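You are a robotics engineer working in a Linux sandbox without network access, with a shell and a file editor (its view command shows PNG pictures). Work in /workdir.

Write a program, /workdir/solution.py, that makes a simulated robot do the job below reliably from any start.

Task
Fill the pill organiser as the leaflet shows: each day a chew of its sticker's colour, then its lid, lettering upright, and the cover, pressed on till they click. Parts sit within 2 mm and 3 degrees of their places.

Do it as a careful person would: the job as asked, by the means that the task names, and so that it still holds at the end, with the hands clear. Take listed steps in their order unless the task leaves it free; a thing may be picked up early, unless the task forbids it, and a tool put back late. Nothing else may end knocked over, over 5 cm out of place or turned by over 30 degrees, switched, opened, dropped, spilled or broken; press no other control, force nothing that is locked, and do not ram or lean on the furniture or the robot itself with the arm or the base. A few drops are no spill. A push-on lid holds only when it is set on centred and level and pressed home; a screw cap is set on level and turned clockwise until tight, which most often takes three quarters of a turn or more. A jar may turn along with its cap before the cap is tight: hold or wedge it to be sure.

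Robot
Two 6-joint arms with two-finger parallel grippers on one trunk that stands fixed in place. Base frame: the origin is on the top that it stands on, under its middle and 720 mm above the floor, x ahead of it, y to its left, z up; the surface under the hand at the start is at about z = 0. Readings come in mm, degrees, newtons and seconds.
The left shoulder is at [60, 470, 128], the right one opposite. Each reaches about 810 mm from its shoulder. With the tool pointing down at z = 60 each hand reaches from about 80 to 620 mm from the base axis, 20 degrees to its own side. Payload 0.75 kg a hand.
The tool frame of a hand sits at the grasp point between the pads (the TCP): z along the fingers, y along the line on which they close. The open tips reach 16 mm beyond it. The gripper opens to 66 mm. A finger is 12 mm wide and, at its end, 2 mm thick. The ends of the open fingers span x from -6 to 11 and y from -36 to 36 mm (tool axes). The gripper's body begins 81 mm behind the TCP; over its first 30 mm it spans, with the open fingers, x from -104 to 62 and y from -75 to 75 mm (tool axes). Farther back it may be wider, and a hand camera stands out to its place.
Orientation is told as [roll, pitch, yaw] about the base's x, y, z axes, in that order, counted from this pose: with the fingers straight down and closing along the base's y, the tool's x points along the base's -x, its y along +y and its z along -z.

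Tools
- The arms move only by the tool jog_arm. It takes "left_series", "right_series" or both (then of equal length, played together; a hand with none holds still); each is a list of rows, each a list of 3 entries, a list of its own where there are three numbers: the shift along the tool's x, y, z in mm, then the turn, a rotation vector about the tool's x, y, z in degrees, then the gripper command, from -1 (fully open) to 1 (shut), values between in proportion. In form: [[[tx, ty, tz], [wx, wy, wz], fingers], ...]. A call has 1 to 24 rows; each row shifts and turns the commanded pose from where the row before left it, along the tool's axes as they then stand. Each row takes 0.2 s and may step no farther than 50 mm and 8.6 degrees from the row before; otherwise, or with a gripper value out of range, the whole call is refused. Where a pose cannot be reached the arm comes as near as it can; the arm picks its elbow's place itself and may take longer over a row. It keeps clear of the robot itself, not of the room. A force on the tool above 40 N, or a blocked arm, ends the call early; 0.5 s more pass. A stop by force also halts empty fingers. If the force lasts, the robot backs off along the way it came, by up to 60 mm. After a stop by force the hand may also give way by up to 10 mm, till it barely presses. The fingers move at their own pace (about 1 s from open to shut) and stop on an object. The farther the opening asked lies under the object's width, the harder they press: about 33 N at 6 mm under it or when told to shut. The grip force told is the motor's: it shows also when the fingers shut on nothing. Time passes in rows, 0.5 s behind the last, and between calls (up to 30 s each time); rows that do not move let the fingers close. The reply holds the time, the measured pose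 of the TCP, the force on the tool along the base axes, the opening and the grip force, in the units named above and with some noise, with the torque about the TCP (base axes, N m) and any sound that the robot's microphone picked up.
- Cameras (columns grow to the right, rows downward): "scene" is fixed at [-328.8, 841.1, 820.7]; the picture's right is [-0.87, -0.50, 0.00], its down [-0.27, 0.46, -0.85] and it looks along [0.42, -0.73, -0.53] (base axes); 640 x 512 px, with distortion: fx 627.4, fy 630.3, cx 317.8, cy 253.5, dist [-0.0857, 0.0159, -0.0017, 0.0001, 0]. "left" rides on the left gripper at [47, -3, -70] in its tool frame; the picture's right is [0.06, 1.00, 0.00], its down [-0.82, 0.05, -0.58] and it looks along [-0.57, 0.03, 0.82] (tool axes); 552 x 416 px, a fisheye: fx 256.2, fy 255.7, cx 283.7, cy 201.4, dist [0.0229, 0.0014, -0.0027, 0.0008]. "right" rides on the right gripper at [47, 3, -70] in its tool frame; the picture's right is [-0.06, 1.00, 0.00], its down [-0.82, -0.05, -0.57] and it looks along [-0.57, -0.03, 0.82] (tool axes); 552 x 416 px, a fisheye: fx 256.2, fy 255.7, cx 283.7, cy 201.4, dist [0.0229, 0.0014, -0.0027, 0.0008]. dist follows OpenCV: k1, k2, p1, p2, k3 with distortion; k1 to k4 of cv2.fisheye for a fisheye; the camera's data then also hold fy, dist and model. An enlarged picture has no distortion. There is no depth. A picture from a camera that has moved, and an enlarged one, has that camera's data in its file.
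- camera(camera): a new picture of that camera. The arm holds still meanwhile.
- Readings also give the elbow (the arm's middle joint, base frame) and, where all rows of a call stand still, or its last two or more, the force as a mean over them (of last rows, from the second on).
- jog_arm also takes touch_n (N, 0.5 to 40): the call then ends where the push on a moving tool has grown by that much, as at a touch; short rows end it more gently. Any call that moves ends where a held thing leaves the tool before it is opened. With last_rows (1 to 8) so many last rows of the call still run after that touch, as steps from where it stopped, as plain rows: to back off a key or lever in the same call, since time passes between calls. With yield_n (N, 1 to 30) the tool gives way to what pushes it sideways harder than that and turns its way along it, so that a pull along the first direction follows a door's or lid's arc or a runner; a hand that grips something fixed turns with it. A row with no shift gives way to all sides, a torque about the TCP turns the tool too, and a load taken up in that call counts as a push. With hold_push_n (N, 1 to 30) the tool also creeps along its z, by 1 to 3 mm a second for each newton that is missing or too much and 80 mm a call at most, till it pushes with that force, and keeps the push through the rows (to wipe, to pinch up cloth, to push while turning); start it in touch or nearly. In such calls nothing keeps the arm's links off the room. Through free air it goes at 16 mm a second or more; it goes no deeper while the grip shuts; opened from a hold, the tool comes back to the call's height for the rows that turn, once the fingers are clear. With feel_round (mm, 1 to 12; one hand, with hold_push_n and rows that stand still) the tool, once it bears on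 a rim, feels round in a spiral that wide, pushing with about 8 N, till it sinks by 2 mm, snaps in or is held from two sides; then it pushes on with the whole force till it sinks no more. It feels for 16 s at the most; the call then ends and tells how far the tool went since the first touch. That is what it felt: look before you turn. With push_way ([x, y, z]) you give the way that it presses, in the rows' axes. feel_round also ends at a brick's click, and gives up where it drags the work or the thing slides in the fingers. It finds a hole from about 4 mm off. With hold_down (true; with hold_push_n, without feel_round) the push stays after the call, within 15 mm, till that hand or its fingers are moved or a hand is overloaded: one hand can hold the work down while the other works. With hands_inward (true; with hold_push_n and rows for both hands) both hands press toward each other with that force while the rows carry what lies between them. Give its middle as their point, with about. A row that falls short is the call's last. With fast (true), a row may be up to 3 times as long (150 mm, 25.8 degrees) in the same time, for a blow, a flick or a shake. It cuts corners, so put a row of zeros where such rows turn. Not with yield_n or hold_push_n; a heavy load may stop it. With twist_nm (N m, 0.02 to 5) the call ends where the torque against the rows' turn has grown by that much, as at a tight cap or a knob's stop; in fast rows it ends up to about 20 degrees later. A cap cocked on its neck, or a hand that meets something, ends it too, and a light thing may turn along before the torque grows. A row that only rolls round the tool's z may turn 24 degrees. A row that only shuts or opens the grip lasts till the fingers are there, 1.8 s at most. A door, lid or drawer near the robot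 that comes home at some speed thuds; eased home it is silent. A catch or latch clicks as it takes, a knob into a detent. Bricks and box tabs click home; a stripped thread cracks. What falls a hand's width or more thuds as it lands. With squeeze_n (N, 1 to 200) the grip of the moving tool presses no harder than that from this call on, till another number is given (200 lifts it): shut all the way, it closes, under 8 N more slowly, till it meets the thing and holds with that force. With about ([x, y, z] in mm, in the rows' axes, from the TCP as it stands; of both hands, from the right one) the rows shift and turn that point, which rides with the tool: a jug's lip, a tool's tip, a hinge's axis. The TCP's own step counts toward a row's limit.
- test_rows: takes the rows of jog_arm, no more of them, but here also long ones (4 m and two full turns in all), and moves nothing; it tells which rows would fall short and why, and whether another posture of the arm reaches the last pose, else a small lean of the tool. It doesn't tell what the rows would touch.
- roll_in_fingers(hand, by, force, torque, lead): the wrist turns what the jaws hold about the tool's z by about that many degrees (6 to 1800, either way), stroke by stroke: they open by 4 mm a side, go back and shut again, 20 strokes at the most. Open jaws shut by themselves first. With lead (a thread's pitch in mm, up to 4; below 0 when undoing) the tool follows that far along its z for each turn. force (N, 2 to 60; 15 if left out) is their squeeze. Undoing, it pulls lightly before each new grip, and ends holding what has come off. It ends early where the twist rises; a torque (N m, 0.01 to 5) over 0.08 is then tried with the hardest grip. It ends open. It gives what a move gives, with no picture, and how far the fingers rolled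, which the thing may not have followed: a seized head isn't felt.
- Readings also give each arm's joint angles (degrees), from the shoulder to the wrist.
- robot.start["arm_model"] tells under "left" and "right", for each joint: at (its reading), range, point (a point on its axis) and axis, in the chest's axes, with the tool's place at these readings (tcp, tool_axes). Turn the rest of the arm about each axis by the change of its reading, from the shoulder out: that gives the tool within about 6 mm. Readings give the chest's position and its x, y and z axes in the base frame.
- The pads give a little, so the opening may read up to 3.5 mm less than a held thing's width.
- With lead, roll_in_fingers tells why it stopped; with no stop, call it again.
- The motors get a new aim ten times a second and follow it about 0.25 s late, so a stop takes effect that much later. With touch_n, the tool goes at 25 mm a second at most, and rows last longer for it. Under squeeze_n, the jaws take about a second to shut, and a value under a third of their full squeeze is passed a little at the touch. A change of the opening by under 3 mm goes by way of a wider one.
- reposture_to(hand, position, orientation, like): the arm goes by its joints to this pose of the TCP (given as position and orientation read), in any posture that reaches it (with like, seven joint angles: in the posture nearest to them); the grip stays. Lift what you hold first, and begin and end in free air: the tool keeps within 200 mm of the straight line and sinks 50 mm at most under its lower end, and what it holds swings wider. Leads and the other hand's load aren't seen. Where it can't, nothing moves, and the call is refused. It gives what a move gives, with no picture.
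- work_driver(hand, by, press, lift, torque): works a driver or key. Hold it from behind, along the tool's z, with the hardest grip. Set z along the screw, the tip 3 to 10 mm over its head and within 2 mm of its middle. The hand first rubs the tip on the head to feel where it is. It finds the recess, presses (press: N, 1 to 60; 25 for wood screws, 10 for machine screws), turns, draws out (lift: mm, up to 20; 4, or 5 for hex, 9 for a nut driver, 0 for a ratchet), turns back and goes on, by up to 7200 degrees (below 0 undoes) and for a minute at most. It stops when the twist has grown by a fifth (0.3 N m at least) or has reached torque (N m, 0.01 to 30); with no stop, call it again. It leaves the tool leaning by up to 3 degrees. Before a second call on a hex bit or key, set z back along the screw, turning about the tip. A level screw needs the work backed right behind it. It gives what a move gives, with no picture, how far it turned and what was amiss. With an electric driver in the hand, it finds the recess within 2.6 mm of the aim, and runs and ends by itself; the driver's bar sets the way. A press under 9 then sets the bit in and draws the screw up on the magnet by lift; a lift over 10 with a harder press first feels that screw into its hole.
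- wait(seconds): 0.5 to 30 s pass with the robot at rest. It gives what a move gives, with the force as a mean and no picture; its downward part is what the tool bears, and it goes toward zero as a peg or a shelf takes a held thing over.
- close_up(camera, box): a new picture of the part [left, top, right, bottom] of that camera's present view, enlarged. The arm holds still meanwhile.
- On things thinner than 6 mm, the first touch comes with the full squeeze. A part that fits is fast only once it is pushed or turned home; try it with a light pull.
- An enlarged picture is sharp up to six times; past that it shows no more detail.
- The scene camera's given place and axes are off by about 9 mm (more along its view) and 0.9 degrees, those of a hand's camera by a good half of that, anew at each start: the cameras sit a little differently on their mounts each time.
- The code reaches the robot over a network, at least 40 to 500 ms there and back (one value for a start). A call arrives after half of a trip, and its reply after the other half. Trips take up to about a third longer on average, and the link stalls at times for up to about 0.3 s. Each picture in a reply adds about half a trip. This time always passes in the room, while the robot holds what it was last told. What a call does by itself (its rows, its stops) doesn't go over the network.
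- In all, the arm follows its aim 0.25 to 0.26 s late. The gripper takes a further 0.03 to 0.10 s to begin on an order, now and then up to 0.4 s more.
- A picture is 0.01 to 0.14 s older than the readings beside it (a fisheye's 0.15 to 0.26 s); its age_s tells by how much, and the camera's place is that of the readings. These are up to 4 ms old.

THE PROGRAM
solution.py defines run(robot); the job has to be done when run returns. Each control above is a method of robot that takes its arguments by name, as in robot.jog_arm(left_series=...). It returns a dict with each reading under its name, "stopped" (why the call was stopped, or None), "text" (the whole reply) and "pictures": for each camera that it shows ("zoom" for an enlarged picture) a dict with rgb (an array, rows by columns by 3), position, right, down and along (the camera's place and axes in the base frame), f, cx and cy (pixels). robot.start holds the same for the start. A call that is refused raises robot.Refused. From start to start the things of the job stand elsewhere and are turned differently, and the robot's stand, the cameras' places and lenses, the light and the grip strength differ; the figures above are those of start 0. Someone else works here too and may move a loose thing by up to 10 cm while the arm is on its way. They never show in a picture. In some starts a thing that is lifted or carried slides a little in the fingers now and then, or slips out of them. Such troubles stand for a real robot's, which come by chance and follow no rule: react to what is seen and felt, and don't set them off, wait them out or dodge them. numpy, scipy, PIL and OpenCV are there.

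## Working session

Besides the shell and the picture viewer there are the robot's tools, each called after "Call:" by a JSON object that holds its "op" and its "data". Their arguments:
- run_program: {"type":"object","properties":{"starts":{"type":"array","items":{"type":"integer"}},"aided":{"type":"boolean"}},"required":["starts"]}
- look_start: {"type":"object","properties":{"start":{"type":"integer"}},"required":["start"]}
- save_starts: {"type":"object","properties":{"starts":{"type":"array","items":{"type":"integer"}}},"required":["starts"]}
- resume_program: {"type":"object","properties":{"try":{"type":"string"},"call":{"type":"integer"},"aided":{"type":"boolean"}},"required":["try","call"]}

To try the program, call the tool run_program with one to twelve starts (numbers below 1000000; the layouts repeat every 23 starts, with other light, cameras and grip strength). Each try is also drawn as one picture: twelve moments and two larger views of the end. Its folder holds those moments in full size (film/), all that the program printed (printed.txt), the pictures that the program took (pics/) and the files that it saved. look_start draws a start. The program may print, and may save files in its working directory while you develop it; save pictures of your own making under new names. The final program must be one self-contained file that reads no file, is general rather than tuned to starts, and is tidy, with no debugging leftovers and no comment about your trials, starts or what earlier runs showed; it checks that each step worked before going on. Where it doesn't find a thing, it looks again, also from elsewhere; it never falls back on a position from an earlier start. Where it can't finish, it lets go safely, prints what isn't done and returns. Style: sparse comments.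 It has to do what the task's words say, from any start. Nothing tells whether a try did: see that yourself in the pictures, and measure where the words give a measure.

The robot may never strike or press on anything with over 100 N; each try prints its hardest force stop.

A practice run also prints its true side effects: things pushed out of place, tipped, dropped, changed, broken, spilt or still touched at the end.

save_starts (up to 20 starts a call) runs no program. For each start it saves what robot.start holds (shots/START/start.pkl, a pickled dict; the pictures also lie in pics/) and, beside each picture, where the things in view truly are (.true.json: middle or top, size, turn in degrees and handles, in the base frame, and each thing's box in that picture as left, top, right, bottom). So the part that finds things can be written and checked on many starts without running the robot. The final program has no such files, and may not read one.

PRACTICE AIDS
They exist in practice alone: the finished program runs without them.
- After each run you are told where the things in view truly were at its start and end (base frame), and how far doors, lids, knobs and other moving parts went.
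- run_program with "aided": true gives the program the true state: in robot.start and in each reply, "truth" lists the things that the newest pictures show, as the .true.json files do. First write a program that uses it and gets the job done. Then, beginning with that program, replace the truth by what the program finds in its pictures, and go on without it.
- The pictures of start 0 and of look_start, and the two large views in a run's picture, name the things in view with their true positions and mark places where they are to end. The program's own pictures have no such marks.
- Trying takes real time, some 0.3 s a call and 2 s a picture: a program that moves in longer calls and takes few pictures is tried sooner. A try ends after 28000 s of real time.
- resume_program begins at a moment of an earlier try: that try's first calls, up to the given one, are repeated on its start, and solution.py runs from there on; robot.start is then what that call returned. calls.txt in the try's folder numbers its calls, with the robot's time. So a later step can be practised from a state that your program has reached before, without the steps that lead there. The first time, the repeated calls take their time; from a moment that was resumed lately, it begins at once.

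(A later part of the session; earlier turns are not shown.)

```bash
cd /workdir; cat src/30_eye.py src/35_find.py
```

```text
# ---------------------------------------------------------------- pictures

def sample(image, at):
    at = at.astype(np.float32)
    return cv2.remap(image, at[..., 0], at[..., 1], cv2.INTER_LINEAR, borderMode=cv2.BORDER_REPLICATE)


class Eye:
    """A picture with its lens, the camera's place and the solids that block its view."""

    def __init__(self, picture):
        self.rgb = cv2.GaussianBlur(picture["rgb"].astype(np.float32), (0, 0), 0.9)
        self.grey = self.rgb.mean(2)
        self.size = np.array(self.rgb.shape[1::-1])
        self.focal = np.array([picture["f"], picture.get("fy", picture["f"])])
        self.centre = np.array([picture["cx"], picture["cy"]]) - 0.5
        self.model, self.dist = picture.get("model"), picture.get("dist")
        self.place = pose(picture["position"], square_up([picture[k] for k in ("right", "down", "along")]))
        self.blockers = np.zeros((0, 6, 4))

    def project(self, X):
        k = self.dist
        if self.model == "fisheye":
            r = np.hypot(X[..., 0], X[..., 1]) + 1e-9
            t = np.arctan2(r, X[..., 2])
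            t = t * (1 + k[0] * t ** 2 + k[1] * t ** 4 + k[2] * t ** 6 + k[3] * t ** 8)
            return X[..., :2] * (t / r)[..., None] * self.focal + self.centre
        a = X[..., :2] / np.maximum(X[..., 2:], 1e-3)
        if self.model:
            r2 = np.minimum((a ** 2).sum(-1, keepdims=True), 1.5)
            a = a * (1 + k[0] * r2 + k[1] * r2 ** 2)
        return a * self.focal + self.centre

    def shows(self, X, margin=4):
        at = self.project(X)
        inside = (at > margin).all(-1) & (at < self.size - 1 - margin).all(-1)
        return inside & (X[..., 2] > 0.5 * np.linalg.norm(X, axis=-1))

    def colours(self, points):
        """The colours at these points of the room, and whether each is in view."""
        X = apply(inv(self.place), np.reshape(points, (-1, 3)))
        at = self.project(X)
        seen = self.shows(X)
        if self.model == "fisheye":
            seen &= np.hypot(*(at - self.centre).T) < 268
        seen[seen] = ~hidden(X[seen], np.zeros(3), self.blockers)
        shape = np.shape(points)[:-1]
        rgb = sample(self.rgb, at.reshape(-1, shape[-1], 2))
        return rgb.reshape(*shape, 3), seen.reshape(shape)

    def tint(self, colour, ground):
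        """How far each pixel leans from the ground's hue toward the colour, whatever the shade."""
        ground = unit(np.asarray(ground, float))
        way = unit(colour - (colour @ ground) * ground)
        lean = self.rgb @ way / (np.linalg.norm(self.rgb, axis=2) + 12)
        return (150 * lean / (unit(colour) @ way) + 40).clip(0, 255).astype(np.float32)

    def haze(self, inside, outside):
        """The mix of colours that best tells the one set of samples from the other."""
        inside, outside = np.log(inside + 10), np.log(outside + 10)
        step_in = np.median(inside, 0) - np.median(outside, 0)
        way = np.linalg.solve(np.cov(inside.T) + np.cov(outside.T) + 0.03 ** 2 * np.eye(3), step_in)
        level = (np.log(cv2.GaussianBlur(self.rgb, (0, 0), 0.8) + 10) - np.median(outside, 0)) @ way
        return (110 * level / (step_in @ way + 1e-9) + 60).clip(0, 255).astype(np.float32)


class Fit:
    """Moves a shape till its edges lie on those of a picture. Poses are in the camera's frame."""

    def __init__(self, eye, shape, guess, sigma, reach, pivot=(0, 0, 0), tint=None, blockers=None):
        self.eye, self.shape, self.pivot, self.tint = eye, shape, np.array(pivot, float), tint
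        self.blockers = eye.blockers if blockers is None else blockers
        self.pose, self.info, self.share, self.count, self.score = guess, np.zeros((6, 6)), 0.0, 0, 0
        self.scale = eye.focal[0] / np.linalg.norm(apply(guess, pivot))
        prior, v, about = np.diag(1 / np.square(sigma)), np.zeros(6), pose(pivot)
        first = int(np.clip(reach * self.scale, 4, 60))
        for stage, span in enumerate([first] + [s for s in (16, 8) if s < 0.7 * first] + [5, 3, 3]):
            edges, seen, normal, weight, shift = self.search(span, stage == 0)
            if (weight > 0).sum() < 8:
                return
            width = max(0.5, 0.15 * span)
            for k in range(6):
                miss, slope = self.misses(edges, seen, normal)
                odd = (miss - shift) / (2 * width) if k == 0 else miss / width
                w = weight / (1 + odd ** 2) ** 2
                self.info = (slope.T * w) @ slope
                v = v + np.linalg.solve(self.info + prior, slope.T @ (w * miss) - prior @ v)
                self.pose = guess @ about @ step(v) @ inv(about)
        self.edges, self.agree = edges, (weight > 0) & (np.abs(miss) < max(1.0, 0.25 * self.scale))
        self.count, self.share = int(self.agree.sum()), np.average(self.agree, weights=edges[:, 10])
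        self.score = (self.agree - 0.4) @ edges[:, 10]

    def misses(self, edges, seen, normal):
        X = apply(self.pose, edges[:, :3])
        at = self.eye.project(X)
        pull = np.stack([((self.eye.project(X + 0.01 * axis) - at) * normal).sum(1) * 100
                         for axis in self.pose[:3, :3].T], 1)
        return ((seen - at) * normal).sum(1), np.c_[pull, np.cross(edges[:, :3] - self.pivot, pull)]

    def search(self, span, coarse):
        eye, R = self.eye, self.pose[:3, :3]
        edges = self.shape(inv(self.pose)[:3, 3])
        X = apply(self.pose, edges[:, :3])
        keep = eye.shows(X) & ~hidden(X, np.zeros(3), self.blockers)
        edges, X = edges[keep], X[keep]
        if len(edges) < 8:
            return edges, None, None, np.zeros(0), None
        at = eye.project(X)
        along = unit(eye.project(X + 0.1 * edges[:, 3:6] @ R.T) - at)
        normal = along[:, ::-1] * [1, -1]
        normal *= np.sign(((eye.project(X + 0.1 * edges[:, 6:9] @ R.T) - at) * normal).sum(1) + 1e-12)[:, None]
        offsets = np.arange(-span - 1, span + 1.1, 0.5)
        across, tinted = at[:, None] + offsets[:, None] * normal[:, None], edges[:, 11] == TINT

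        def profile(image):
            return np.mean([sample(image, across + a * along[:, None]) for a in (-1.5, 0, 1.5)], 0)

        level = np.where(tinted[:, None], profile(self.tint), profile(eye.grey)) if tinted.any() else profile(eye.grey)
        rise = (level[:, 3:-1] - level[:, 1:-3]) * edges[:, 9:10]
        contrast = 4 * rise / (level[:, 4:] + level[:, :-4] + 20)
        if span <= 3 and tinted.any():
            # The tint tells which edge it is, but the step in plain colour tells better where it lies.
            rgb = profile(eye.rgb)[tinted]
            rise[tinted] = change = np.linalg.norm(rgb[:, 3:-1] - rgb[:, 1:-3], axis=2)
            contrast[tinted] = contrast[tinted].max(1, keepdims=True) * change / (change.max(1, keepdims=True) + 1e-6)
        score, offsets, rows = np.sqrt(contrast.clip(0, 0.4)), offsets[2:-2], np.arange(len(edges))
        shift, width = np.zeros(len(edges)), 0.7 * span
        if coarse:
            grid = np.stack(np.meshgrid(*[np.linspace(-span, span, min(2 * span + 1, 49))] * 2), -1).reshape(-1, 2)
            grid = grid[np.hypot(*grid.T) <= span]
            column = np.rint(2 * (grid @ normal.T + span)).astype(int).clip(0, len(offsets) - 1)
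            votes = ndimage.gaussian_filter1d(score, 1.5 + 0.1 * span, axis=1)[rows, column] @ edges[:, 10]
            shift, width = normal @ grid[votes.argmax()], 2.5 + 0.15 * span
        peak = (rise[:, 1:-1] >= rise[:, :-2]) & (rise[:, 1:-1] > rise[:, 2:]) & (contrast[:, 1:-1] > 0.03)
        merit = peak * score[:, 1:-1] * np.exp(-0.5 * ((offsets[1:-1] - shift[:, None]) / width) ** 2)
        best = merit.argmax(1) + 1
        a, b, c = (rise[rows, best + k] for k in (-1, 0, 1))
        found = offsets[best] + (0.25 * (a - c) / np.minimum(a - 2 * b + c, -1e-6)).clip(-0.5, 0.5)
        weight = (merit.max(1) > 0.02) * edges[:, 10] * (contrast[rows, best] / 0.15).clip(0, 1)
        return edges, at + found[:, None] * normal, normal, weight, shift


class Lettering:
    """The print on a part's top, kept from a clear view to find the part again where its outline is hidden."""

    def __init__(self, eye, kind, place):
        self.top, self.pitch = kind.top, kind.half.min() / 36
        self.grid = plan_grid((0, 0), np.round(0.68 * kind.half), self.pitch, kind.top)
        self.marks = self.read(eye, place, self.grid)
        # Light and blur differ between pictures, so any mix of these counts as the same print.
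        x, y, marks = self.grid[..., 0], self.grid[..., 1], self.marks
        forms = [marks, cv2.GaussianBlur(marks, (0, 0), 1), cv2.GaussianBlur(marks, (0, 0), 2), marks ** 2]
        shades = [x ** 0, x, y, x * x, x * y, y * y]
        self.shades = np.linalg.qr(np.reshape(shades, (6, -1)).T)[0]
        self.forms = np.linalg.qr(np.reshape(shades + forms + [marks * x, marks * y], (12, -1)).T)[0]

    @staticmethod
    def read(eye, place, grid):
        return sample(eye.rgb, eye.project(apply(place, grid))).min(2)

    def match(self, eye, guess, sigma, reach):
        """The part's pose in the camera's frame, and how alike the print looks there."""
        wide = plan_grid((0, 0), self.grid[-1, -1, :2] + reach, self.pitch, self.top)
        about, starts = pose((0, 0, self.top)), []
        for yaw in np.arange(-2, 3) * sigma[5]:
            turned = flat(0, 0, 0, yaw)
            likeness = cv2.matchTemplate(self.read(eye, guess @ turned, wide), self.marks, cv2.TM_CCOEFF_NORMED)
            shift = wide[np.unravel_index(likeness.argmax(), likeness.shape)] - self.grid[0, 0]
            starts.append((likeness.max(), unstep(turned @ pose(shift))))
        v, prior = max(starts, key=lambda start: start[0])[1], np.diag(1 / np.square(sigma))

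        def unlike(v):
            found = self.read(eye, guess @ about @ step(v) @ inv(about), self.grid).ravel()
            found = unit(found - self.shades @ (found @ self.shades))
            return found - self.forms @ (found @ self.forms)

        for _ in range(8):
            miss = unlike(v)
            slope = np.stack([(unlike(v + d) - unlike(v - d)) / (2 * d.max()) for d in np.diag(spread(0.1, 0.6))], 1)
            weight = 150 / (miss @ miss + 0.005)
            v = v - np.linalg.solve(weight * slope.T @ slope + prior, weight * slope.T @ miss + prior @ v)
        return guess @ about @ step(v) @ inv(about), 1 - miss @ miss


# ---------------------------------------------------------------- finding things

def chroma(rgb):
    """Hue as the angle and saturation as the length of a complex number."""
    r, g, b = np.moveaxis(rgb, -1, 0)
    return (r - (g + b) / 2 + 0.866j * (g - b)) / (np.max(rgb, axis=-1) + 10)


def vivid(rgb):
    """The typical colour of the more saturated half of the samples."""
    saturation = np.abs(chroma(rgb))
    return np.median(rgb[saturation >= np.median(saturation)], 0)


def dull(rgb):
    saturation = np.abs(chroma(rgb))
    return np.median(rgb[saturation <= np.median(saturation)], 0)


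def hue_name(hues, rgb, within=16):
    off = {name: abs(wrap(np.angle(chroma(rgb), deg=True) - hue, 360)) for name, hue in hues.items()}
    name = min(off, key=off.get)
    return name if off[name] < within else None


def plan_grid(centre, half, pitch, z):
    """Points of a level plane; rows run along x and columns along y."""
    half = np.broadcast_to(half, 2)
    x, y = (c + np.arange(-h, h + pitch / 2, pitch) for c, h in zip(centre, half))
    return np.stack(np.broadcast_arrays(x[:, None], y[None], float(z)), -1)


def footprint(points, place, half, margin=0.0):
    local = apply(inv(levelled(place)), points)
    return (np.abs(local[..., :2]) < np.add(half, margin)).all(-1)


def box_mean(image, weight, yaw, pitch, x, y):
    """For each place of a plan, the weighted mean over a box turned by yaw, and how much of it counted."""
    reach = int(np.hypot(np.abs(x).max(), np.abs(y).max()) / pitch + 1) * pitch
    local = apply(flat(0, 0, 0, -yaw), plan_grid((0, 0), reach, pitch, 0))
    kernel = np.prod([((high - low + pitch) / 2 - np.abs(local[..., k] - (low + high) / 2)).clip(0, pitch)
                      for k, (low, high) in enumerate((x, y))], 0).astype(np.float32)
    total, share = (cv2.filter2D(a.astype(np.float32), -1, kernel / kernel.sum(), borderType=cv2.BORDER_CONSTANT)
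                    for a in (image * weight, weight))
    return total / np.maximum(share, 1e-3), share


def peaks(scores, grid, yaws, count, apart):
    found, scores = [], np.array(scores)
    for _ in range(count):
        k, i, j = np.unravel_index(scores.argmax(), scores.shape)
        found.append((scores[k, i, j], flat(*grid[i, j, :2], 0, yaws[k])))
        scores[:, np.linalg.norm(grid - grid[i, j], axis=2) < apart] = -np.inf
    return found


def organiser_guesses(eye):
    """Places where a ladder of thin pale walls shows, both ways round."""
    grid = plan_grid(eye.place[:2, 3], 330, 2, RIM)
    rgb, seen = eye.colours(grid)
    light = np.log(rgb.min(2) + 10)
    ridge = (light - cv2.GaussianBlur(light, (0, 0), 2.5)).clip(-0.2, 0.2) * seen
    yaws, scores = np.arange(0, 180, 2) * DEG, []
    for yaw in yaws:
        x, y, _ = np.moveaxis(np.abs(apply(flat(0, 0, 0, -yaw), plan_grid((0, 0), 136, 2, 0))), -1, 0)
        walls = ((np.abs(x - 22) < 2) + 2 * (np.abs(y % PITCH - PITCH / 2) < 2)) * (x < 24) * (y < 128)
        scores.append(cv2.filter2D(ridge, -1, walls.astype(np.float32), borderType=cv2.BORDER_CONSTANT))
    return [place @ flat(0, 0, 0, half_turn) @ pose((-CELL_X, 0, 0))
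            for _, place in peaks(scores, grid, yaws, 3, 20) for half_turn in (0, np.pi)]


def slide_along(eye, fit, sigma):
    """The cells look alike, so the fit is tried a cell or two further each way."""
    return max((Fit(eye, organiser_edges, fit.pose @ pose((0, k * PITCH, 0)), sigma, 8, fit.pivot) for k in range(-2, 3)),
               key=lambda other: other.score)


def first_sight(eyes):
    """A picture that shows the whole organiser, and its fit."""
    for eye in eyes:
        fits = [Fit(eye, organiser_edges, inv(eye.place) @ guess, spread(12, 3), 8, (0, 0, 20)) for guess in organiser_guesses(eye)]
        fit = slide_along(eye, max(fits, key=lambda fit: fit.score), spread(12, 3))
        if fit.score > 330 and fit.share > 0.85:
            return eye, fit
    return None


def white_balance(eyes, organiser):
    """A camera's colour cast, from the organiser's white strip."""
    casts = []
    for eye in eyes:
        rgb, seen = eye.colours(apply(organiser, patch((-38, -21), (-125, 125), 16, 30)))
        if seen.sum() > 100:
            rgb = rgb[seen]
            casts.append(unit(np.median(rgb[rgb.min(1) >= np.percentile(rgb.min(1), 60)], 0)))
    return np.median(casts, 0) * 3 ** 0.5 if casts else np.ones(3, np.float32)


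def sticker_colour(eyes, organiser, day):
    votes = dict.fromkeys(CHEW.hues, 0)
    for eye in eyes:
        rgb, seen = eye.colours(apply(organiser, sticker(day) + patch((-2.5, 2.5), (-2.5, 2.5), 0, 5)))
        if seen.all():
            votes[hue_name(CHEW.hues, vivid(rgb), 180)] += abs(chroma(vivid(rgb))) * sharpness(eye, organiser @ pose(sticker(day)))
    return max(votes, key=votes.get)


def sharpness(eye, place):
    """How good a view the picture has of a place: 1 from 300 mm straight above."""
    ray = place[:3, 3] - eye.place[:3, 3]
    return (300 * ray[2] / (ray @ ray)) ** 2


def ground_chroma(eye):
    """The table's hue, taken from the ground below the camera."""
    rgb, seen = eye.colours(plan_grid(eye.place[:2, 3], 1.2 * eye.place[2, 3], eye.place[2, 3] / 25, 0))
    values = chroma(rgb[seen])
    near = np.abs(values[:, None] - values[None, ::5]) < 0.04
    return values[near[:, (near.sum(0) * (np.abs(values[::5]) + 0.02).clip(0, 0.12)).argmax()]].mean()


def bare(rgb, ground):
    """Whether a colour is the table's, in sun or shade."""
    tone = chroma(rgb)
    lean = np.real((tone - ground) * np.exp(-2j * np.pi / 3))
    return (lean > -0.5 * np.real(ground * np.exp(-2j * np.pi / 3))) & (np.abs(tone - ground) < 0.17)


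class Part:
    def __init__(self, kind, name, place, weight=1.0):
        self.kind, self.name, self.place, self.weight = kind, name, place, weight
        self.hold = self.grip = self.lettering = None

    def __str__(self):
        return f"{self.name} {self.kind.name}"


def bar_side(eye, place):
    """The lid's pose with its white bar on the right side, and how plain that was."""
    ends = []
    for side in (1, -1):
        strips = apply(place, [patch((-6 * side, 6 * side), ((y - 0.7) * side, (y + 0.7) * side), LID_TOP, 4)
                               for y in np.arange(-22, -16, 0.75)])
        rgb, _ = eye.colours(strips)
        pale = (rgb.min(2) / (rgb.max(2) + 10)).mean(1)
        ends.append(pale[1:-1].max() - pale[-1])
    return place @ flat(0, 0, 0, np.pi * (ends[1] > ends[0])), abs(ends[0] - ends[1])


def spot_parts(eye):
    """The chews and lids that a wide picture shows standing on the table."""
    height = eye.place[2, 3]
    pitch = np.clip(height / 220, 0.7, 1.5)
    grid = plan_grid(eye.place[:2, 3], 1.6 * height, pitch, 12)
    rgb, seen = eye.colours(grid)
    ground = ground_chroma(eye)
    strength, table = np.abs(chroma(rgb) - ground), bare(rgb, ground)
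    labels, _ = ndimage.label(ndimage.binary_opening(ndimage.binary_fill_holes(seen & (strength > 0.19))))
    found = []
    for number, box in enumerate(ndimage.find_objects(labels), 1):
        box = tuple(slice(max(s.start - int(9 / pitch), 0), s.stop + int(9 / pitch)) for s in box)
        blob = labels[box] == number
        if not 120 < blob.sum() * pitch ** 2 < 3500 or not seen[box][ndimage.binary_dilation(blob)].all():
            continue
        away = ndimage.distance_transform_edt(~blob) * pitch
        ring = (away > 3) & (away < 9) & seen[box]
        core = blob & (strength[box] > 0.5 * np.percentile(strength[box][blob], 80))
        (x, y), size, angle = cv2.minAreaRect(grid[box][core][:, :2].astype(np.float32))
        slant = np.hypot(*((x, y) - eye.place[:2, 3])) / height
        for kind in (CHEW, LID):
            excess = np.sort(size) - 2 * kind.half
            name = hue_name(kind.hues, vivid(rgb[box][core]))
            solid = ndimage.binary_fill_holes(core).sum() * pitch ** 2 > 0.55 * np.prod(size)
            if name and solid and ((excess > -6) & (excess < 5 + 11 * slant)).all() and table[box][ring].mean() > 0.35:
                place = flat(x, y, 0, (angle + 90 * (size[0] > size[1])) * DEG)
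                place[:2, 3] += (place[:2, 3] - eye.place[:2, 3]) / height * (3 if kind is CHEW else 1)
                if kind is LID:
                    place = bar_side(eye, place)[0]
                found.append(Part(kind, name, place, table[box][ring].mean() * sharpness(eye, place)))
    return found


def spot_cover(eyes, taken):
    """The place where the table looks hazy over the cover's size, if there is one."""
    grid = plan_grid((300, 0), (400, 700), 4, COVER_TOP - 3)
    total, weight = np.zeros(grid.shape[:2]), np.zeros(grid.shape[:2])
    for eye in eyes:
        rgb, seen = eye.colours(grid)
        tone = chroma(rgb) - ground_chroma(eye)
        near = seen * (np.abs(tone) < 0.2) * (eye.place[2, 3] / np.linalg.norm(grid - eye.place[:3, 3], axis=2)) ** 4
        total += near * np.real(tone * np.exp(-1j * 265 * DEG)).clip(-0.1, 0.1)
        weight += near
    counted = (weight > 0.1) & ~footprint(grid, taken, (47, 139), 8)
    haze, yaws, scores = total / (weight + 1e-6), np.arange(0, 180, 3) * DEG, []
    for yaw in yaws:
        steps = []
        for side in (1, -1):
            for inner, outer in [((sorted((6 * side, 24 * side)), y), (sorted((34 * side, 46 * side)), y))
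                                 for y in ((-125, 0), (0, 125))] + [
                                (((-22, 22), sorted((100 * side, 126 * side))), ((-22, 22), sorted((139 * side, 160 * side))))]:
                (within, a), (beyond, b) = (box_mean(haze, counted, yaw, 4, *box) for box in (inner, outer))
                steps.append((within - beyond) * (3 * np.minimum(a, b)).clip(0, 1))
        scores.append(np.mean(steps, 0) + 2 * np.min(steps, 0))
    return [Part(COVER, "clear", place @ flat(0, 0, 0, np.pi / 2), 5 * score)
            for score, place in peaks(scores, grid, yaws, 1, 60) if score > 0.03]
```

```bash
cd /workdir; cat src/40_arm.py src/50_world.py
```

```text
# ---------------------------------------------------------------- arms

JOINTS = [0, 1, 3, 4, 5, 6]
FRICTION = np.array([0.15, 0.65, 0.3, 0.17, 0.18, 0.22]) * DEG
JUDDER = np.array([0.04, 0.1, 0.12, 0.08, 0.1, 0.12]) * DEG
# What is learnt of an arm: joint offsets, sag of four joints, errors of the camera's mount and of the foot.
ARM_DOUBT = np.r_[np.array([1.2, 1.2, 1.5, 2, 2, 2]) * DEG, [0.002, 0.003, 0.01, 0.01],
                  spread(0.2, 0.4), spread(1.5, 0.15)]


class Arm:
    def __init__(self, robot, side):
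        self.robot, self.side = robot, side
        start = robot.start
        model, chest = start["arm_model"][side], pose(start["chest position"], square_up(start["chest axes"]))
        self.zero = np.radians(model["at"])[JOINTS]
        self.limits = np.radians(model["range"])[JOINTS]
        self.points = apply(chest, model["point"])[JOINTS]
        self.axes = unit(np.array(model["axis"])[JOINTS] @ chest[:3, :3].T)
        self.tool = chest @ pose(model["tcp"], square_up(model["tool_axes"]))
        self.shoulder = self.points[1]
        self.errors = np.zeros(len(ARM_DOUBT))
        self.lag, self.friction = np.zeros(6), FRICTION
        self.opening, self.white = 66.0, np.ones(3, np.float32)
        self.read(start)
        self.lens = Eye(start["pictures"][side])
        self.mount = inv(self.chain(self.q)[0]) @ self.lens.place

    def find_fingers(self):
        """Corrects the camera's mount by where it sees the fingers."""
        fits = [Fit(self.lens, lambda _: finger_edges(self.gap), inv(self.mount) @ pose((0, 0, z)), spread(5, 0.2), 9, TIP)
                for z in (-8, 0, 8)]
        self.mount = inv(max(fits, key=lambda fit: fit.share).pose)
        eye = self.look(apply(self.hand, [(4, -45, 16), (4, 45, 16), (4, 0, -10)]))
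        fit = Fit(eye, lambda _: finger_edges(self.gap), inv(self.mount), spread(2, 0.2), 2, TIP, blockers=eye.blockers[:0])
        if fit.share > 0.7:
            self.mount = inv(fit.pose)

    def chain(self, q):
        """The tool's pose for these joint angles, and each joint's axis and place."""
        R, t, axes, points = np.eye(3), np.zeros(3), [], []
        for axis, point, angle in zip(self.axes, self.points, q - self.zero):
            axes.append(R @ axis)
            points.append(R @ point + t)
            r = turn(axis * angle)
            t, R = t + R @ (point - r @ point), R @ r
        return pose(t, R) @ self.tool, np.array(axes), np.array(points)

    def true(self, q, errors=None):
        """Where the hand really is when the joints read q."""
        errors = self.errors if errors is None else errors
        T, axes, points = self.chain(q)
        weights = [(2, 6, points[1:3].mean(0)), (3, 8, points[2:5:2].mean(0)), (5, 10, (points[4] + T[:3, 3]) / 2)]
        load = np.zeros(6)
        for joints, newtons, at in weights:
            arm = at - points[:joints]
            load[:joints] += newtons / 1000 * (arm[:, 0] * axes[:joints, 1] - arm[:, 1] * axes[:joints, 0])
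        return step(errors[16:]) @ self.chain(q + errors[:6] + np.r_[0, errors[6:10], 0] * load)[0]

    def jacobian(self, q, point):
        _, axes, points = self.chain(q)
        return np.vstack([np.cross(axes, point - points).T, axes.T])

    def solve(self, target, q, model=None):
        """Joint readings near q that put the hand at the target, or None."""
        q = np.array(q)
        for _ in range(25):
            T = (model or self.true)(q)
            miss = np.r_[target[:3, 3] - T[:3, 3], unstep(target @ inv(T))[3:]]
            if np.abs(miss * [1, 1, 1, 200, 200, 200]).max() < 0.02:
                return q
            change = np.linalg.solve(self.jacobian(q, T[:3, 3]) + 1e-9 * np.eye(6), miss)
            q += change * min(1, 0.35 / np.abs(change).max())
            q[2] = max(q[2], 0.01)
        return None

    def posture(self, target, elbow=12 * DEG):
        """The elbow-up posture for a pose, or None where it is out of reach."""
        wrist = apply(target, (0, 0, -200)) - self.shoulder
        if np.linalg.norm(wrist) > 625:
            return None
        bend = 2 * np.arccos(min(np.linalg.norm(wrist) / 606, 0.97))
        rise = np.arctan2(wrist[2], np.hypot(*wrist[:2]))
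        swing = np.arctan2(wrist[1], wrist[0]) * np.sign(self.axes[0, 2])
        q = np.array([swing, 79 * DEG - rise - bend / 2, bend, 0, np.pi / 2 + rise - bend / 2, 0])
        rest = inv(self.chain(q)[0]) @ target
        q[5] = heading(rest) * np.sign(self.axes[5] @ self.tool[:3, 2])
        q = self.solve(target, q)
        if q is None:
            return None
        q[5] = wrap(q[5])
        inside = (q > self.limits[:, 0] + 4 * DEG).all() and (q < self.limits[:, 1] - 4 * DEG).all()
        return q if inside and q[2] > elbow and abs(q[3]) < 80 * DEG else None

    def read(self, reply):
        name = self.side + "_"
        told = pose(reply[name + "position"],
                    Rotation.from_euler("xyz", reply[name + "orientation"], degrees=True).as_matrix() @ DOWN)
        self.q = self.refined(told, np.radians(reply[name + "joint angles"])[JOINTS])
        self.gap, self.clicked = reply[name + "finger_gap"], "snap" in str(reply.get("heard"))

    def refined(self, told, q):
        """Joint angles made finer by the told pose, which has more digits."""
        T = self.chain(q)[0]
        weight = 1 / spread(0.07, 0.04)
        J = self.jacobian(q, T[:3, 3]) * weight[:, None]
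        miss = np.r_[told[:3, 3] - T[:3, 3], unstep(told @ inv(T))[3:]] * weight
        return q + np.linalg.solve(J.T @ J + np.eye(6) / (0.3 * DEG) ** 2, J.T @ miss)

    @property
    def hand(self):
        return self.true(self.q)

    def camera(self, q=None, errors=None):
        errors = self.errors if errors is None else errors
        slant = pose(TIP) @ step(errors[10:16]) @ pose(-TIP)
        return self.true(self.q if q is None else q, errors) @ slant @ self.mount

    def rows(self, commands):
        poses = [self.chain(q)[0] for q in [self.q + self.lag] + commands]
        steps = [unstep(inv(a) @ b) for a, b in zip(poses, poses[1:])]
        return [[v[:3].tolist(), np.degrees(v[3:]).tolist(), 1 - self.opening / 33] for v in steps]

    def jog(self, rows, **options):
        reply = self.robot.jog_arm(**{self.side + "_series": rows}, **options)
        self.read(reply)
        if reply["stopped"]:
            self.lag = np.zeros(6)
            raise Stop(f"the {self.side} arm was stopped: {reply['stopped']}")

    def follow(self, path):
        """Plays joint angles; each joint is led by its friction in the way it goes."""
        for first in range(0, len(path), 24):
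            start, last, lead, commands = self.q, self.q, self.lag, []
            for q in path[first:first + 24]:
                going = np.abs(q - last) > 0.015 * DEG
                lead, last = np.where(going, np.sign(q - last) * self.friction, lead), np.where(going, q, last)
                commands.append(last + lead)
            self.jog(self.rows(commands))
            self.note_lag(start, lead, commands[-1], 1.0)

    def nudge(self, q):
        """A small move. Half of the lead is taken back at its end, so that no joint creeps on later."""
        start, going = self.q, np.abs(q - self.q) > 0.015 * DEG
        q, lead = np.where(going, q, start), np.where(going, np.sign(q - start) * self.friction, self.lag)
        self.jog(self.rows([q + lead] * 3 + [q + lead / 2] * 2))
        short = np.clip((q - self.q) * np.sign(lead), -0.3 * DEG, 0.3 * DEG)
        self.friction = np.clip(self.friction + 0.15 * short * going, 0.4 * FRICTION, 1.6 * FRICTION)
        self.note_lag(start, lead, q + lead / 2, 0.5)

    def note_lag(self, start, lead, command, share):
        slid = (self.q - start) * np.sign(lead) > 0.1 * DEG
        self.lag = np.where(slid, share * np.sign(lead) * self.friction, np.clip(command - self.q, -self.friction, self.friction))

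    def straight(self, q, target, stride):
        start = self.true(q)
        swing = unstep(inv(start) @ target)[3:]
        count = int(max(np.linalg.norm(target[:3, 3] - start[:3, 3]) / stride, np.linalg.norm(swing) / (6 * DEG))) + 1
        path = []
        for share in np.arange(1, count + 1) / count:
            q = self.solve(pose(start[:3, 3] + share * (target[:3, 3] - start[:3, 3]),
                                start[:3, :3] @ turn(swing * share)), q)
            if q is None:
                raise Trouble(f"the {self.side} arm does not reach")
            path.append(q)
        return path

    def sweep(self, q, goal):
        """A way by the joints, in strides that the rows allow."""
        poses = [self.chain(q + (goal - q) * s)[0] for s in np.linspace(0, 1, 9)]
        steps = np.array([unstep(inv(a) @ b) for a, b in zip(poses, poses[1:])])
        count = int(8 * max(np.linalg.norm(steps[:, :3], axis=1).max() / 36,
                            np.linalg.norm(steps[:, 3:], axis=1).max() / (7.2 * DEG))) + 1
        return [q + (goal - q) * k / count for k in range(1, count + 1)]

    def run(self, path):
        """Follows a path and slows down at its end."""
        if path:
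            before = path[-2] if len(path) > 1 else self.q
            self.follow(path[:-1] + [before + (path[-1] - before) * share for share in (0.6, 0.87, 0.97, 1)])

    def move(self, target, stride=20):
        self.run(self.straight(self.q, target, stride))

    def route(self, target, height):
        """The way up to the tips' travelling height and across, and the way down to the target."""
        goal = self.posture(target, 4 * DEG)
        if goal is None:
            raise Trouble(f"the {self.side} arm does not reach")
        up, down = self.ascent(self.q, height), self.ascent(goal, height)
        out, back = ([path[-1]] + (self.aside(path[-1]) if np.abs(up[-1] - down[-1]).max() > 25 * DEG else [])
                     for path in (up, down))
        across = [self.ascent(q, height)[-1] for q in self.sweep(out[-1], back[-1])]
        return up[1:] + out[1:] + across + back[-2::-1], down[-2::-1]

    def ascent(self, q, height, stride=24):
        """Rises; at full stretch the hand also draws in toward the shoulder."""
        path = [q]
        while (lack := height - apply(T := self.true(path[-1]), TIP)[2]) > 1:
            inward = unit(np.r_[(self.shoulder - T[:3, 3])[:2], 0])
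            for pull in (0, 0.25, 0.5, 0.85):
                q = self.solve(pose(inward * pull * stride + (0, 0, min(lack, stride))) @ T, path[-1])
                if q is not None and q[2] > min(14 * DEG, path[-1][2] - stride * DEG / 24) and abs(q[2] - path[-1][2]) < 15 * DEG:
                    break
            else:
                break
            path.append(q)
        return path

    def aside(self, q):
        """Out from the shoulder or the trunk, to where the hand has room to turn."""
        hand = self.true(q)
        for centre, room in ((self.shoulder, 240), (np.zeros(3), 190)):
            away = (hand[:3, 3] - centre) * (1, 1, 0)
            if (lack := room - np.linalg.norm(away)) > 5:
                return self.straight(q, pose(lack * unit(away)) @ hand, 24)
        return []

    def travel(self, target, height, descend=True):
        across, down = self.route(target, height)
        self.run(across + down * descend)

    def lift(self, height):
        """Goes up, slowly at first."""
        slow = self.ascent(self.q, min(height, apply(self.hand, TIP)[2] + 14), 3)
        self.run(slow[1:] + self.ascent(slow[-1], height)[1:])

    def can_travel(self, target, height):
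        """Whether the robot keeps clear of itself on the way there."""
        try:
            path = sum(self.route(target, height), [])
        except Trouble:
            return False
        rows = self.rows(path[::-(len(path) // 24 + 1)][::-1])
        return "short" not in self.robot.test_rows(**{self.side + "_series": rows})["text"]

    def settle(self, target, point=TIP, within=0.7, slack=(0.8, 15, 25), tries=10):
        """Nudges the fewest joints that bring the point of the hand to its place in the target pose.

        slack weighs an error in height, a radian of tilt and a radian of yaw against a mm sideways.
        """
        weight = np.r_[1, 1, slack[0], slack[1], slack[1], slack[2]]
        for k in range(tries + 1):
            hand = self.hand
            at = apply(hand, point)
            miss = np.r_[apply(target, point) - at, unstep(target @ inv(hand))[3:]] * weight
            there = np.linalg.norm(miss) < within
            if (there and k) or k == tries:
                return np.linalg.norm(miss)
            J, choices = self.jacobian(self.q, at) * weight[:, None], []
            for used in list(itertools.product((0, 1), repeat=6))[1:]:
                part = J * used
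                change = np.linalg.solve(part.T @ part + 3 ** 2 * np.eye(6), part.T @ miss)
                judder = JUDDER * np.where(change * self.lag > 0, 0.7, 1.2) * np.linalg.norm(part, axis=0)
                choices.append((np.sum((miss - J @ change) ** 2) + np.sum(judder ** 2), change))
            change = min(choices, key=lambda choice: choice[0])[1]
            reach = np.abs(J @ change / weight * [1, 1, 1, 250, 250, 250]).max()
            self.nudge(self.q + change * (0 if there else min(0.9, 15 / reach)))

    def fingers(self, opening, squeeze=None):
        self.opening = float(np.clip(opening, 0, 66))
        self.jog(self.rows([self.q + self.lag] * 2), **({"squeeze_n": squeeze} if squeeze else {}))

    def press(self, force):
        """Pushes straight down, feeling round where it bears on a rim."""
        try:
            self.jog(self.rows([self.q + self.lag] * 3), hold_push_n=force, push_way=(-self.hand[2, :3]).tolist(), feel_round=3)
        except Stop:
            pass
        self.lag = np.zeros(6)

    def look(self, points=None):
        """A picture from the hand's camera, enlarged to the given points if there are any."""
        if points is None:
            eye = Eye(self.robot.camera(camera=self.side)["pictures"][self.side])
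        else:
            at = self.lens.project(apply(inv(self.camera()), points))
            low, high = np.maximum(at.min(0), (60, 0)), np.minimum(at.max(0), self.lens.size - (60, 0))
            half = np.clip((high - low).max() / 2, 45, 150)
            middle = np.clip((low + high) / 2, half, self.lens.size - half)
            box = [int(v) for v in np.r_[middle - half, middle + half]]
            eye = Eye(self.robot.close_up(camera=self.side, box=box)["pictures"]["zoom"])
        eye.rgb /= self.white
        eye.arm, eye.q, eye.place = self, self.q, self.camera()
        eye.blockers = carried(inv(eye.place) @ self.hand, finger_solids(self.gap), 0.7)
        return eye


# ---------------------------------------------------------------- self-calibration

class Reckoning:
    """Learns both arms' errors and the organiser's place from things seen standing on the table."""

    def __init__(self, arms, organiser):
        self.arms, self.sightings = arms, []
        self.first = np.r_[np.zeros(2 * len(ARM_DOUBT)), organiser[:2, 3], heading(organiser)]
        self.prior = np.diag(1 / np.r_[ARM_DOUBT, ARM_DOUBT, 40, 40, 10 * DEG] ** 2)
        self.state, self.info, self.pull = self.first, self.prior, np.zeros(len(self.first))
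        self.solve()

    def own(self, arm):
        return self.arms.index(arm) * len(ARM_DOUBT) + np.arange(len(ARM_DOUBT))

    def solve(self):
        self.cov = np.linalg.inv(self.info)
        self.state = self.first + self.cov @ self.pull
        self.organiser = flat(*self.state[-3:-1], 0, self.state[-1])
        for arm in self.arms:
            arm.errors = self.state[self.own(arm)]

    def linear(self, arm, q, seen, pivot, loose):
        """How far the sighting is off its place, and how that changes with the state."""
        def miss(state):
            found = arm.camera(q, state[self.own(arm)]) @ seen
            place = flat(*found[:2, 3], 0, heading(found)) if loose else flat(*state[-3:-1], 0, state[-1])
            return unstep(pose(-pivot) @ inv(place) @ found @ pose(pivot))
        now, slope = miss(self.state), np.zeros((6, len(self.state)))
        for k in [*self.own(arm), -3, -2, -1]:
            slope[:, k] = (miss(self.state + 1e-5 * np.eye(len(self.state))[k]) - now) / 1e-5
        return now, slope

    def learn(self, arm, q, fit, loose=False):
        noise = 2.5 * np.linalg.inv(fit.info + np.diag(1 / spread(50, 50) ** 2)) + np.diag(spread(0.6, 0.18) ** 2)
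        sighting = (arm, q, fit.pose, fit.pivot, loose), noise
        if self.add(*sighting, gate=5):
            self.sightings.append(sighting)
            self.solve()
            return True
        return False

    def add(self, sighting, noise, gate=np.inf):
        rows = slice(2, 5) if sighting[-1] else slice(0, 6)
        miss, slope = (a[rows] for a in self.linear(*sighting))
        noise = noise[rows, rows]
        if miss @ np.linalg.solve(noise + slope @ self.cov @ slope.T, miss) > gate ** 2 * len(miss):
            return False
        weighted = np.linalg.solve(noise, slope).T
        self.info = self.info + weighted @ slope
        self.pull = self.pull + weighted @ (slope @ (self.state - self.first) - miss)
        return True

    def rework(self):
        self.info, self.pull = self.prior, 0 * self.pull
        for sighting in self.sightings:
            self.add(*sighting)
        self.solve()

    def doubt(self, arm, q, place, pivot, loose=False):
        """The spread to expect of a thing's pose in the camera."""
        _, slope = self.linear(arm, q, inv(arm.camera(q)) @ place, np.array(pivot, float), loose)
        return np.sqrt(np.diag(slope @ self.cov @ slope.T) + spread(1.0, 0.3) ** 2)
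```

```bash
cd /workdir; cat src/55_table.py src/57_plan.py
```

```text
# ---------------------------------------------------------------- the table

class Table:
    """The loose parts, and the room that pictures have shown to be empty."""

    def __init__(self, reckoning):
        self.reckoning, self.parts, self.views = reckoning, [], []

    @property
    def built(self):
        tall = block(-16, 40, -132, 132, 0, SHOULDER + COVER_TOP)
        return carried(self.reckoning.organiser, np.vstack([ORGANISER[:1], tall]))

    def note(self, eye):
        ground = ground_chroma(eye)
        self.views.append((eye, ground))
        for part in [part for part in self.parts if part.kind is not COVER]:
            rgb, seen = eye.colours(apply(part.place, patch((-12, 12), (-12, 12), 10)))
            if seen.all() and bare(rgb, ground).mean() > 0.9 and sharpness(eye, part.place) > 0.3 * part.weight:
                self.parts.remove(part)
        for spot in spot_parts(eye):
            if not hidden(apply(spot.place, [spot.kind.pivot]), eye.place[:3, 3], self.built)[0]:
                self.merge(spot)

    def merge(self, spot):
        for part in self.parts:
            if np.linalg.norm((part.place - spot.place)[:2, 3]) < (200 if spot.kind is part.kind is COVER else 19):
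                if spot.weight > 0.7 * part.weight:
                    part.kind, part.name, part.weight = spot.kind, spot.name, spot.weight
                    part.place = min(spot.kind.alike(spot.place), key=lambda place: apart(place, part.place)[1])
                return
        self.parts.append(spot)

    def forget(self, part):
        self.parts = [other for other in self.parts if other is not part]

    def candidates(self, kind, name):
        found = [part for part in self.parts if part.kind is kind and part.name == name]
        best = max([part.weight for part in found], default=0)
        return [part for part in found if part.weight >= min(0.3, best)]

    def risk(self, points, without):
        """For each set of points, how near it comes to things and how much of it is in unseen room."""
        solids = np.vstack([self.built] + [carried(part.place, part.kind.solid) for part in self.parts if part is not without])
        every = points.reshape(-1, 3)
        gaps = (every @ solids[..., :3].transpose(0, 2, 1) - solids[:, None, :, 3]).max(2).min(0)
        gaps = np.minimum(gaps, every[:, 2]).reshape(points.shape[:2]).min(1)
        empty = np.zeros(points.shape[:2], bool)
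        for eye, ground in self.views:
            rgb, seen = eye.colours(points)
            empty |= seen & bare(rgb, ground)
        return (6 - gaps).clip(0) ** 2 / 5 + 15 * (1 - empty.mean(1))

    def free_spots(self, part):
        """Clear places that both arms reach, the roomiest first."""
        spots = plan_grid((220, 0), (140, 160), 20, 0).reshape(-1, 3)
        cost = sum(self.risk(spots[:, None] + patch((-size, size), (-size, size), 6, 7), part)
                   for size in part.kind.half.max() + np.array([12, 24, 40]))
        cost += np.linalg.norm(spots - (180, -20, 0), axis=1) / 80
        return spots[np.argsort(cost)[:6]]


# ---------------------------------------------------------------- planning

TILTS = (0, 8, -8, 15, -15, 22, -22, 30, -30, 37, -37)


class Hold:
    """An arm, and its hand's pose in a part's frame. A steep hold takes the part off its middle, to gain room."""

    def __init__(self, arm, kind, yaw, tilt):
        self.arm, self.yaw, self.tilt, self.across = arm, yaw, tilt, yaw % 180 == 90
        self.width = 2 * kind.half[0 if self.across else 1]
        self.opening = min(66, self.width + 13)
        shift = np.sign(tilt) * max(0, abs(tilt) - 29) * (kind is LID)
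        self.grasp = flat(0, 0, kind.top - kind.depth, yaw * DEG) @ pose((shift, 0, 0), turn((0, tilt * DEG, 0)) @ DOWN) @ pose(-TIP)
        self.points = apply(self.grasp, hand_points(self.opening))


def strain(arm, hand):
    """How awkward a pose is for the arm."""
    q, above = arm.posture(hand), arm.posture(raised(hand, 15), 6 * DEG)
    if q is None or above is None:
        return np.inf
    elbow, roll, body = q[2] / DEG, abs(q[5]) / DEG, apply(hand, (0, 0, -70))[:2]
    cramp = max(0, 182 - np.linalg.norm(body - arm.shoulder[:2])) / 3 + max(0, 100 - np.linalg.norm(body)) / 10
    return max(0, 45 - elbow) ** 2 / 100 + max(0, elbow - 145) ** 2 / 30 + max(0, roll - 150) / 10 + cramp


class Planner:
    def __init__(self, arms, table):
        self.table, self.shunned = table, []
        self.holds = {kind: [Hold(arm, kind, yaw, tilt) for arm in arms for yaw in yaws for tilt in TILTS]
                      for kind, yaws in ((CHEW, [0]), (LID, [0, 90, 180, 270]), (COVER, [0]))}

    def shun(self, arm, hand, cost):
        self.shunned.append((arm, inv(hand), cost))

    def cost(self, hold, place):
        hand = place @ hold.grasp
        return strain(hold.arm, hand) + sum(cost for arm, back, cost in self.shunned if arm is hold.arm
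                                            and np.abs(unstep(back @ hand) / spread(6, 4)).max() < 1)

    def takes(self, part):
        """For each hold, its cost and the best of the part's like poses."""
        found = [(hold, place, cost) for hold in self.holds[part.kind] for place in part.kind.alike(part.place)
                 if (cost := self.cost(hold, place)) < np.inf]
        risks = self.table.risk(np.array([apply(place, hold.points) for hold, place, _ in found]), part) if found else []
        ways = [(hold, (cost + risk + abs(hold.tilt) / 25, place)) for (hold, place, cost), risk in zip(found, risks)]
        return dict(sorted(ways, key=lambda way: -way[1][0]))

    def gives(self, kind, seat):
        """The same for the seat. A camera that stands out beyond the organiser's end sees little of it."""
        middle, ways = self.table.reckoning.organiser[:2, 3], []
        for hold in self.holds[kind]:
            if kind.lean[0] <= hold.tilt <= kind.lean[1] and not hold.across:
                for place in kind.alike(seat)[::max(1, kind.turns // 2)]:
                    blind = np.linalg.norm(apply(place @ hold.grasp, (47, 0, -70))[:2] - middle) > 135
                    if (cost := self.cost(hold, place)) < np.inf:
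                        ways.append((hold, (cost + 1.5 * blind + abs(hold.tilt) / 25, place)))
        return dict(sorted(ways, key=lambda way: -way[1][0]))

    def plan(self, parts, seat):
        """The part, its hold, and its poses where it lies and where it goes: its seat or a resting place."""
        gives, takes = self.gives(parts[0].kind, seat), {part: self.takes(part) for part in parts}
        direct = [(cost + gives[hold][0] - part.place[1, 3] / 300, part, hold, place, gives[hold][1])
                  for part in parts for hold, (cost, place) in takes[part].items() if hold in gives]
        best = min(direct, key=lambda way: way[0], default=(np.inf,))
        easiest = min([(cost, k) for k, part in enumerate(parts) for cost, _ in takes[part].values()], default=None)
        if easiest is not None and gives and best[0] > easiest[0] + min(cost for cost, _ in gives.values()) + 3.5:
            part = parts[easiest[1]]
            best = min(best, self.relay(part, takes[part], gives), key=lambda way: way[0])
        if best[0] == np.inf:
            raise Impasse(f"the {parts[0]} is out of reach")
        return best[1:]

    def rests(self, part):
        for rank, spot in enumerate(self.table.free_spots(part)):
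            for yaw in np.arange(0, 360, 45) * DEG:
                yield rank / 5, flat(*spot, yaw)

    def relay(self, part, takes, gives):
        """A place to put the part down, from which it can be taken to its seat."""
        takes, gives = (sorted(ways.items(), key=lambda way: way[1][0])[:4] for ways in (takes, gives))
        best = (np.inf,)
        for extra, rest in self.rests(part):
            there, onward = ([cost + self.cost(hold, rest) for hold, (cost, _) in ways] for ways in (takes, gives))
            hold, (_, place) = takes[np.argmin(there)]
            if (cost := 3 + extra + min(there) + min(onward)) < best[0]:
                best = cost, part, hold, place, rest
        return best
```

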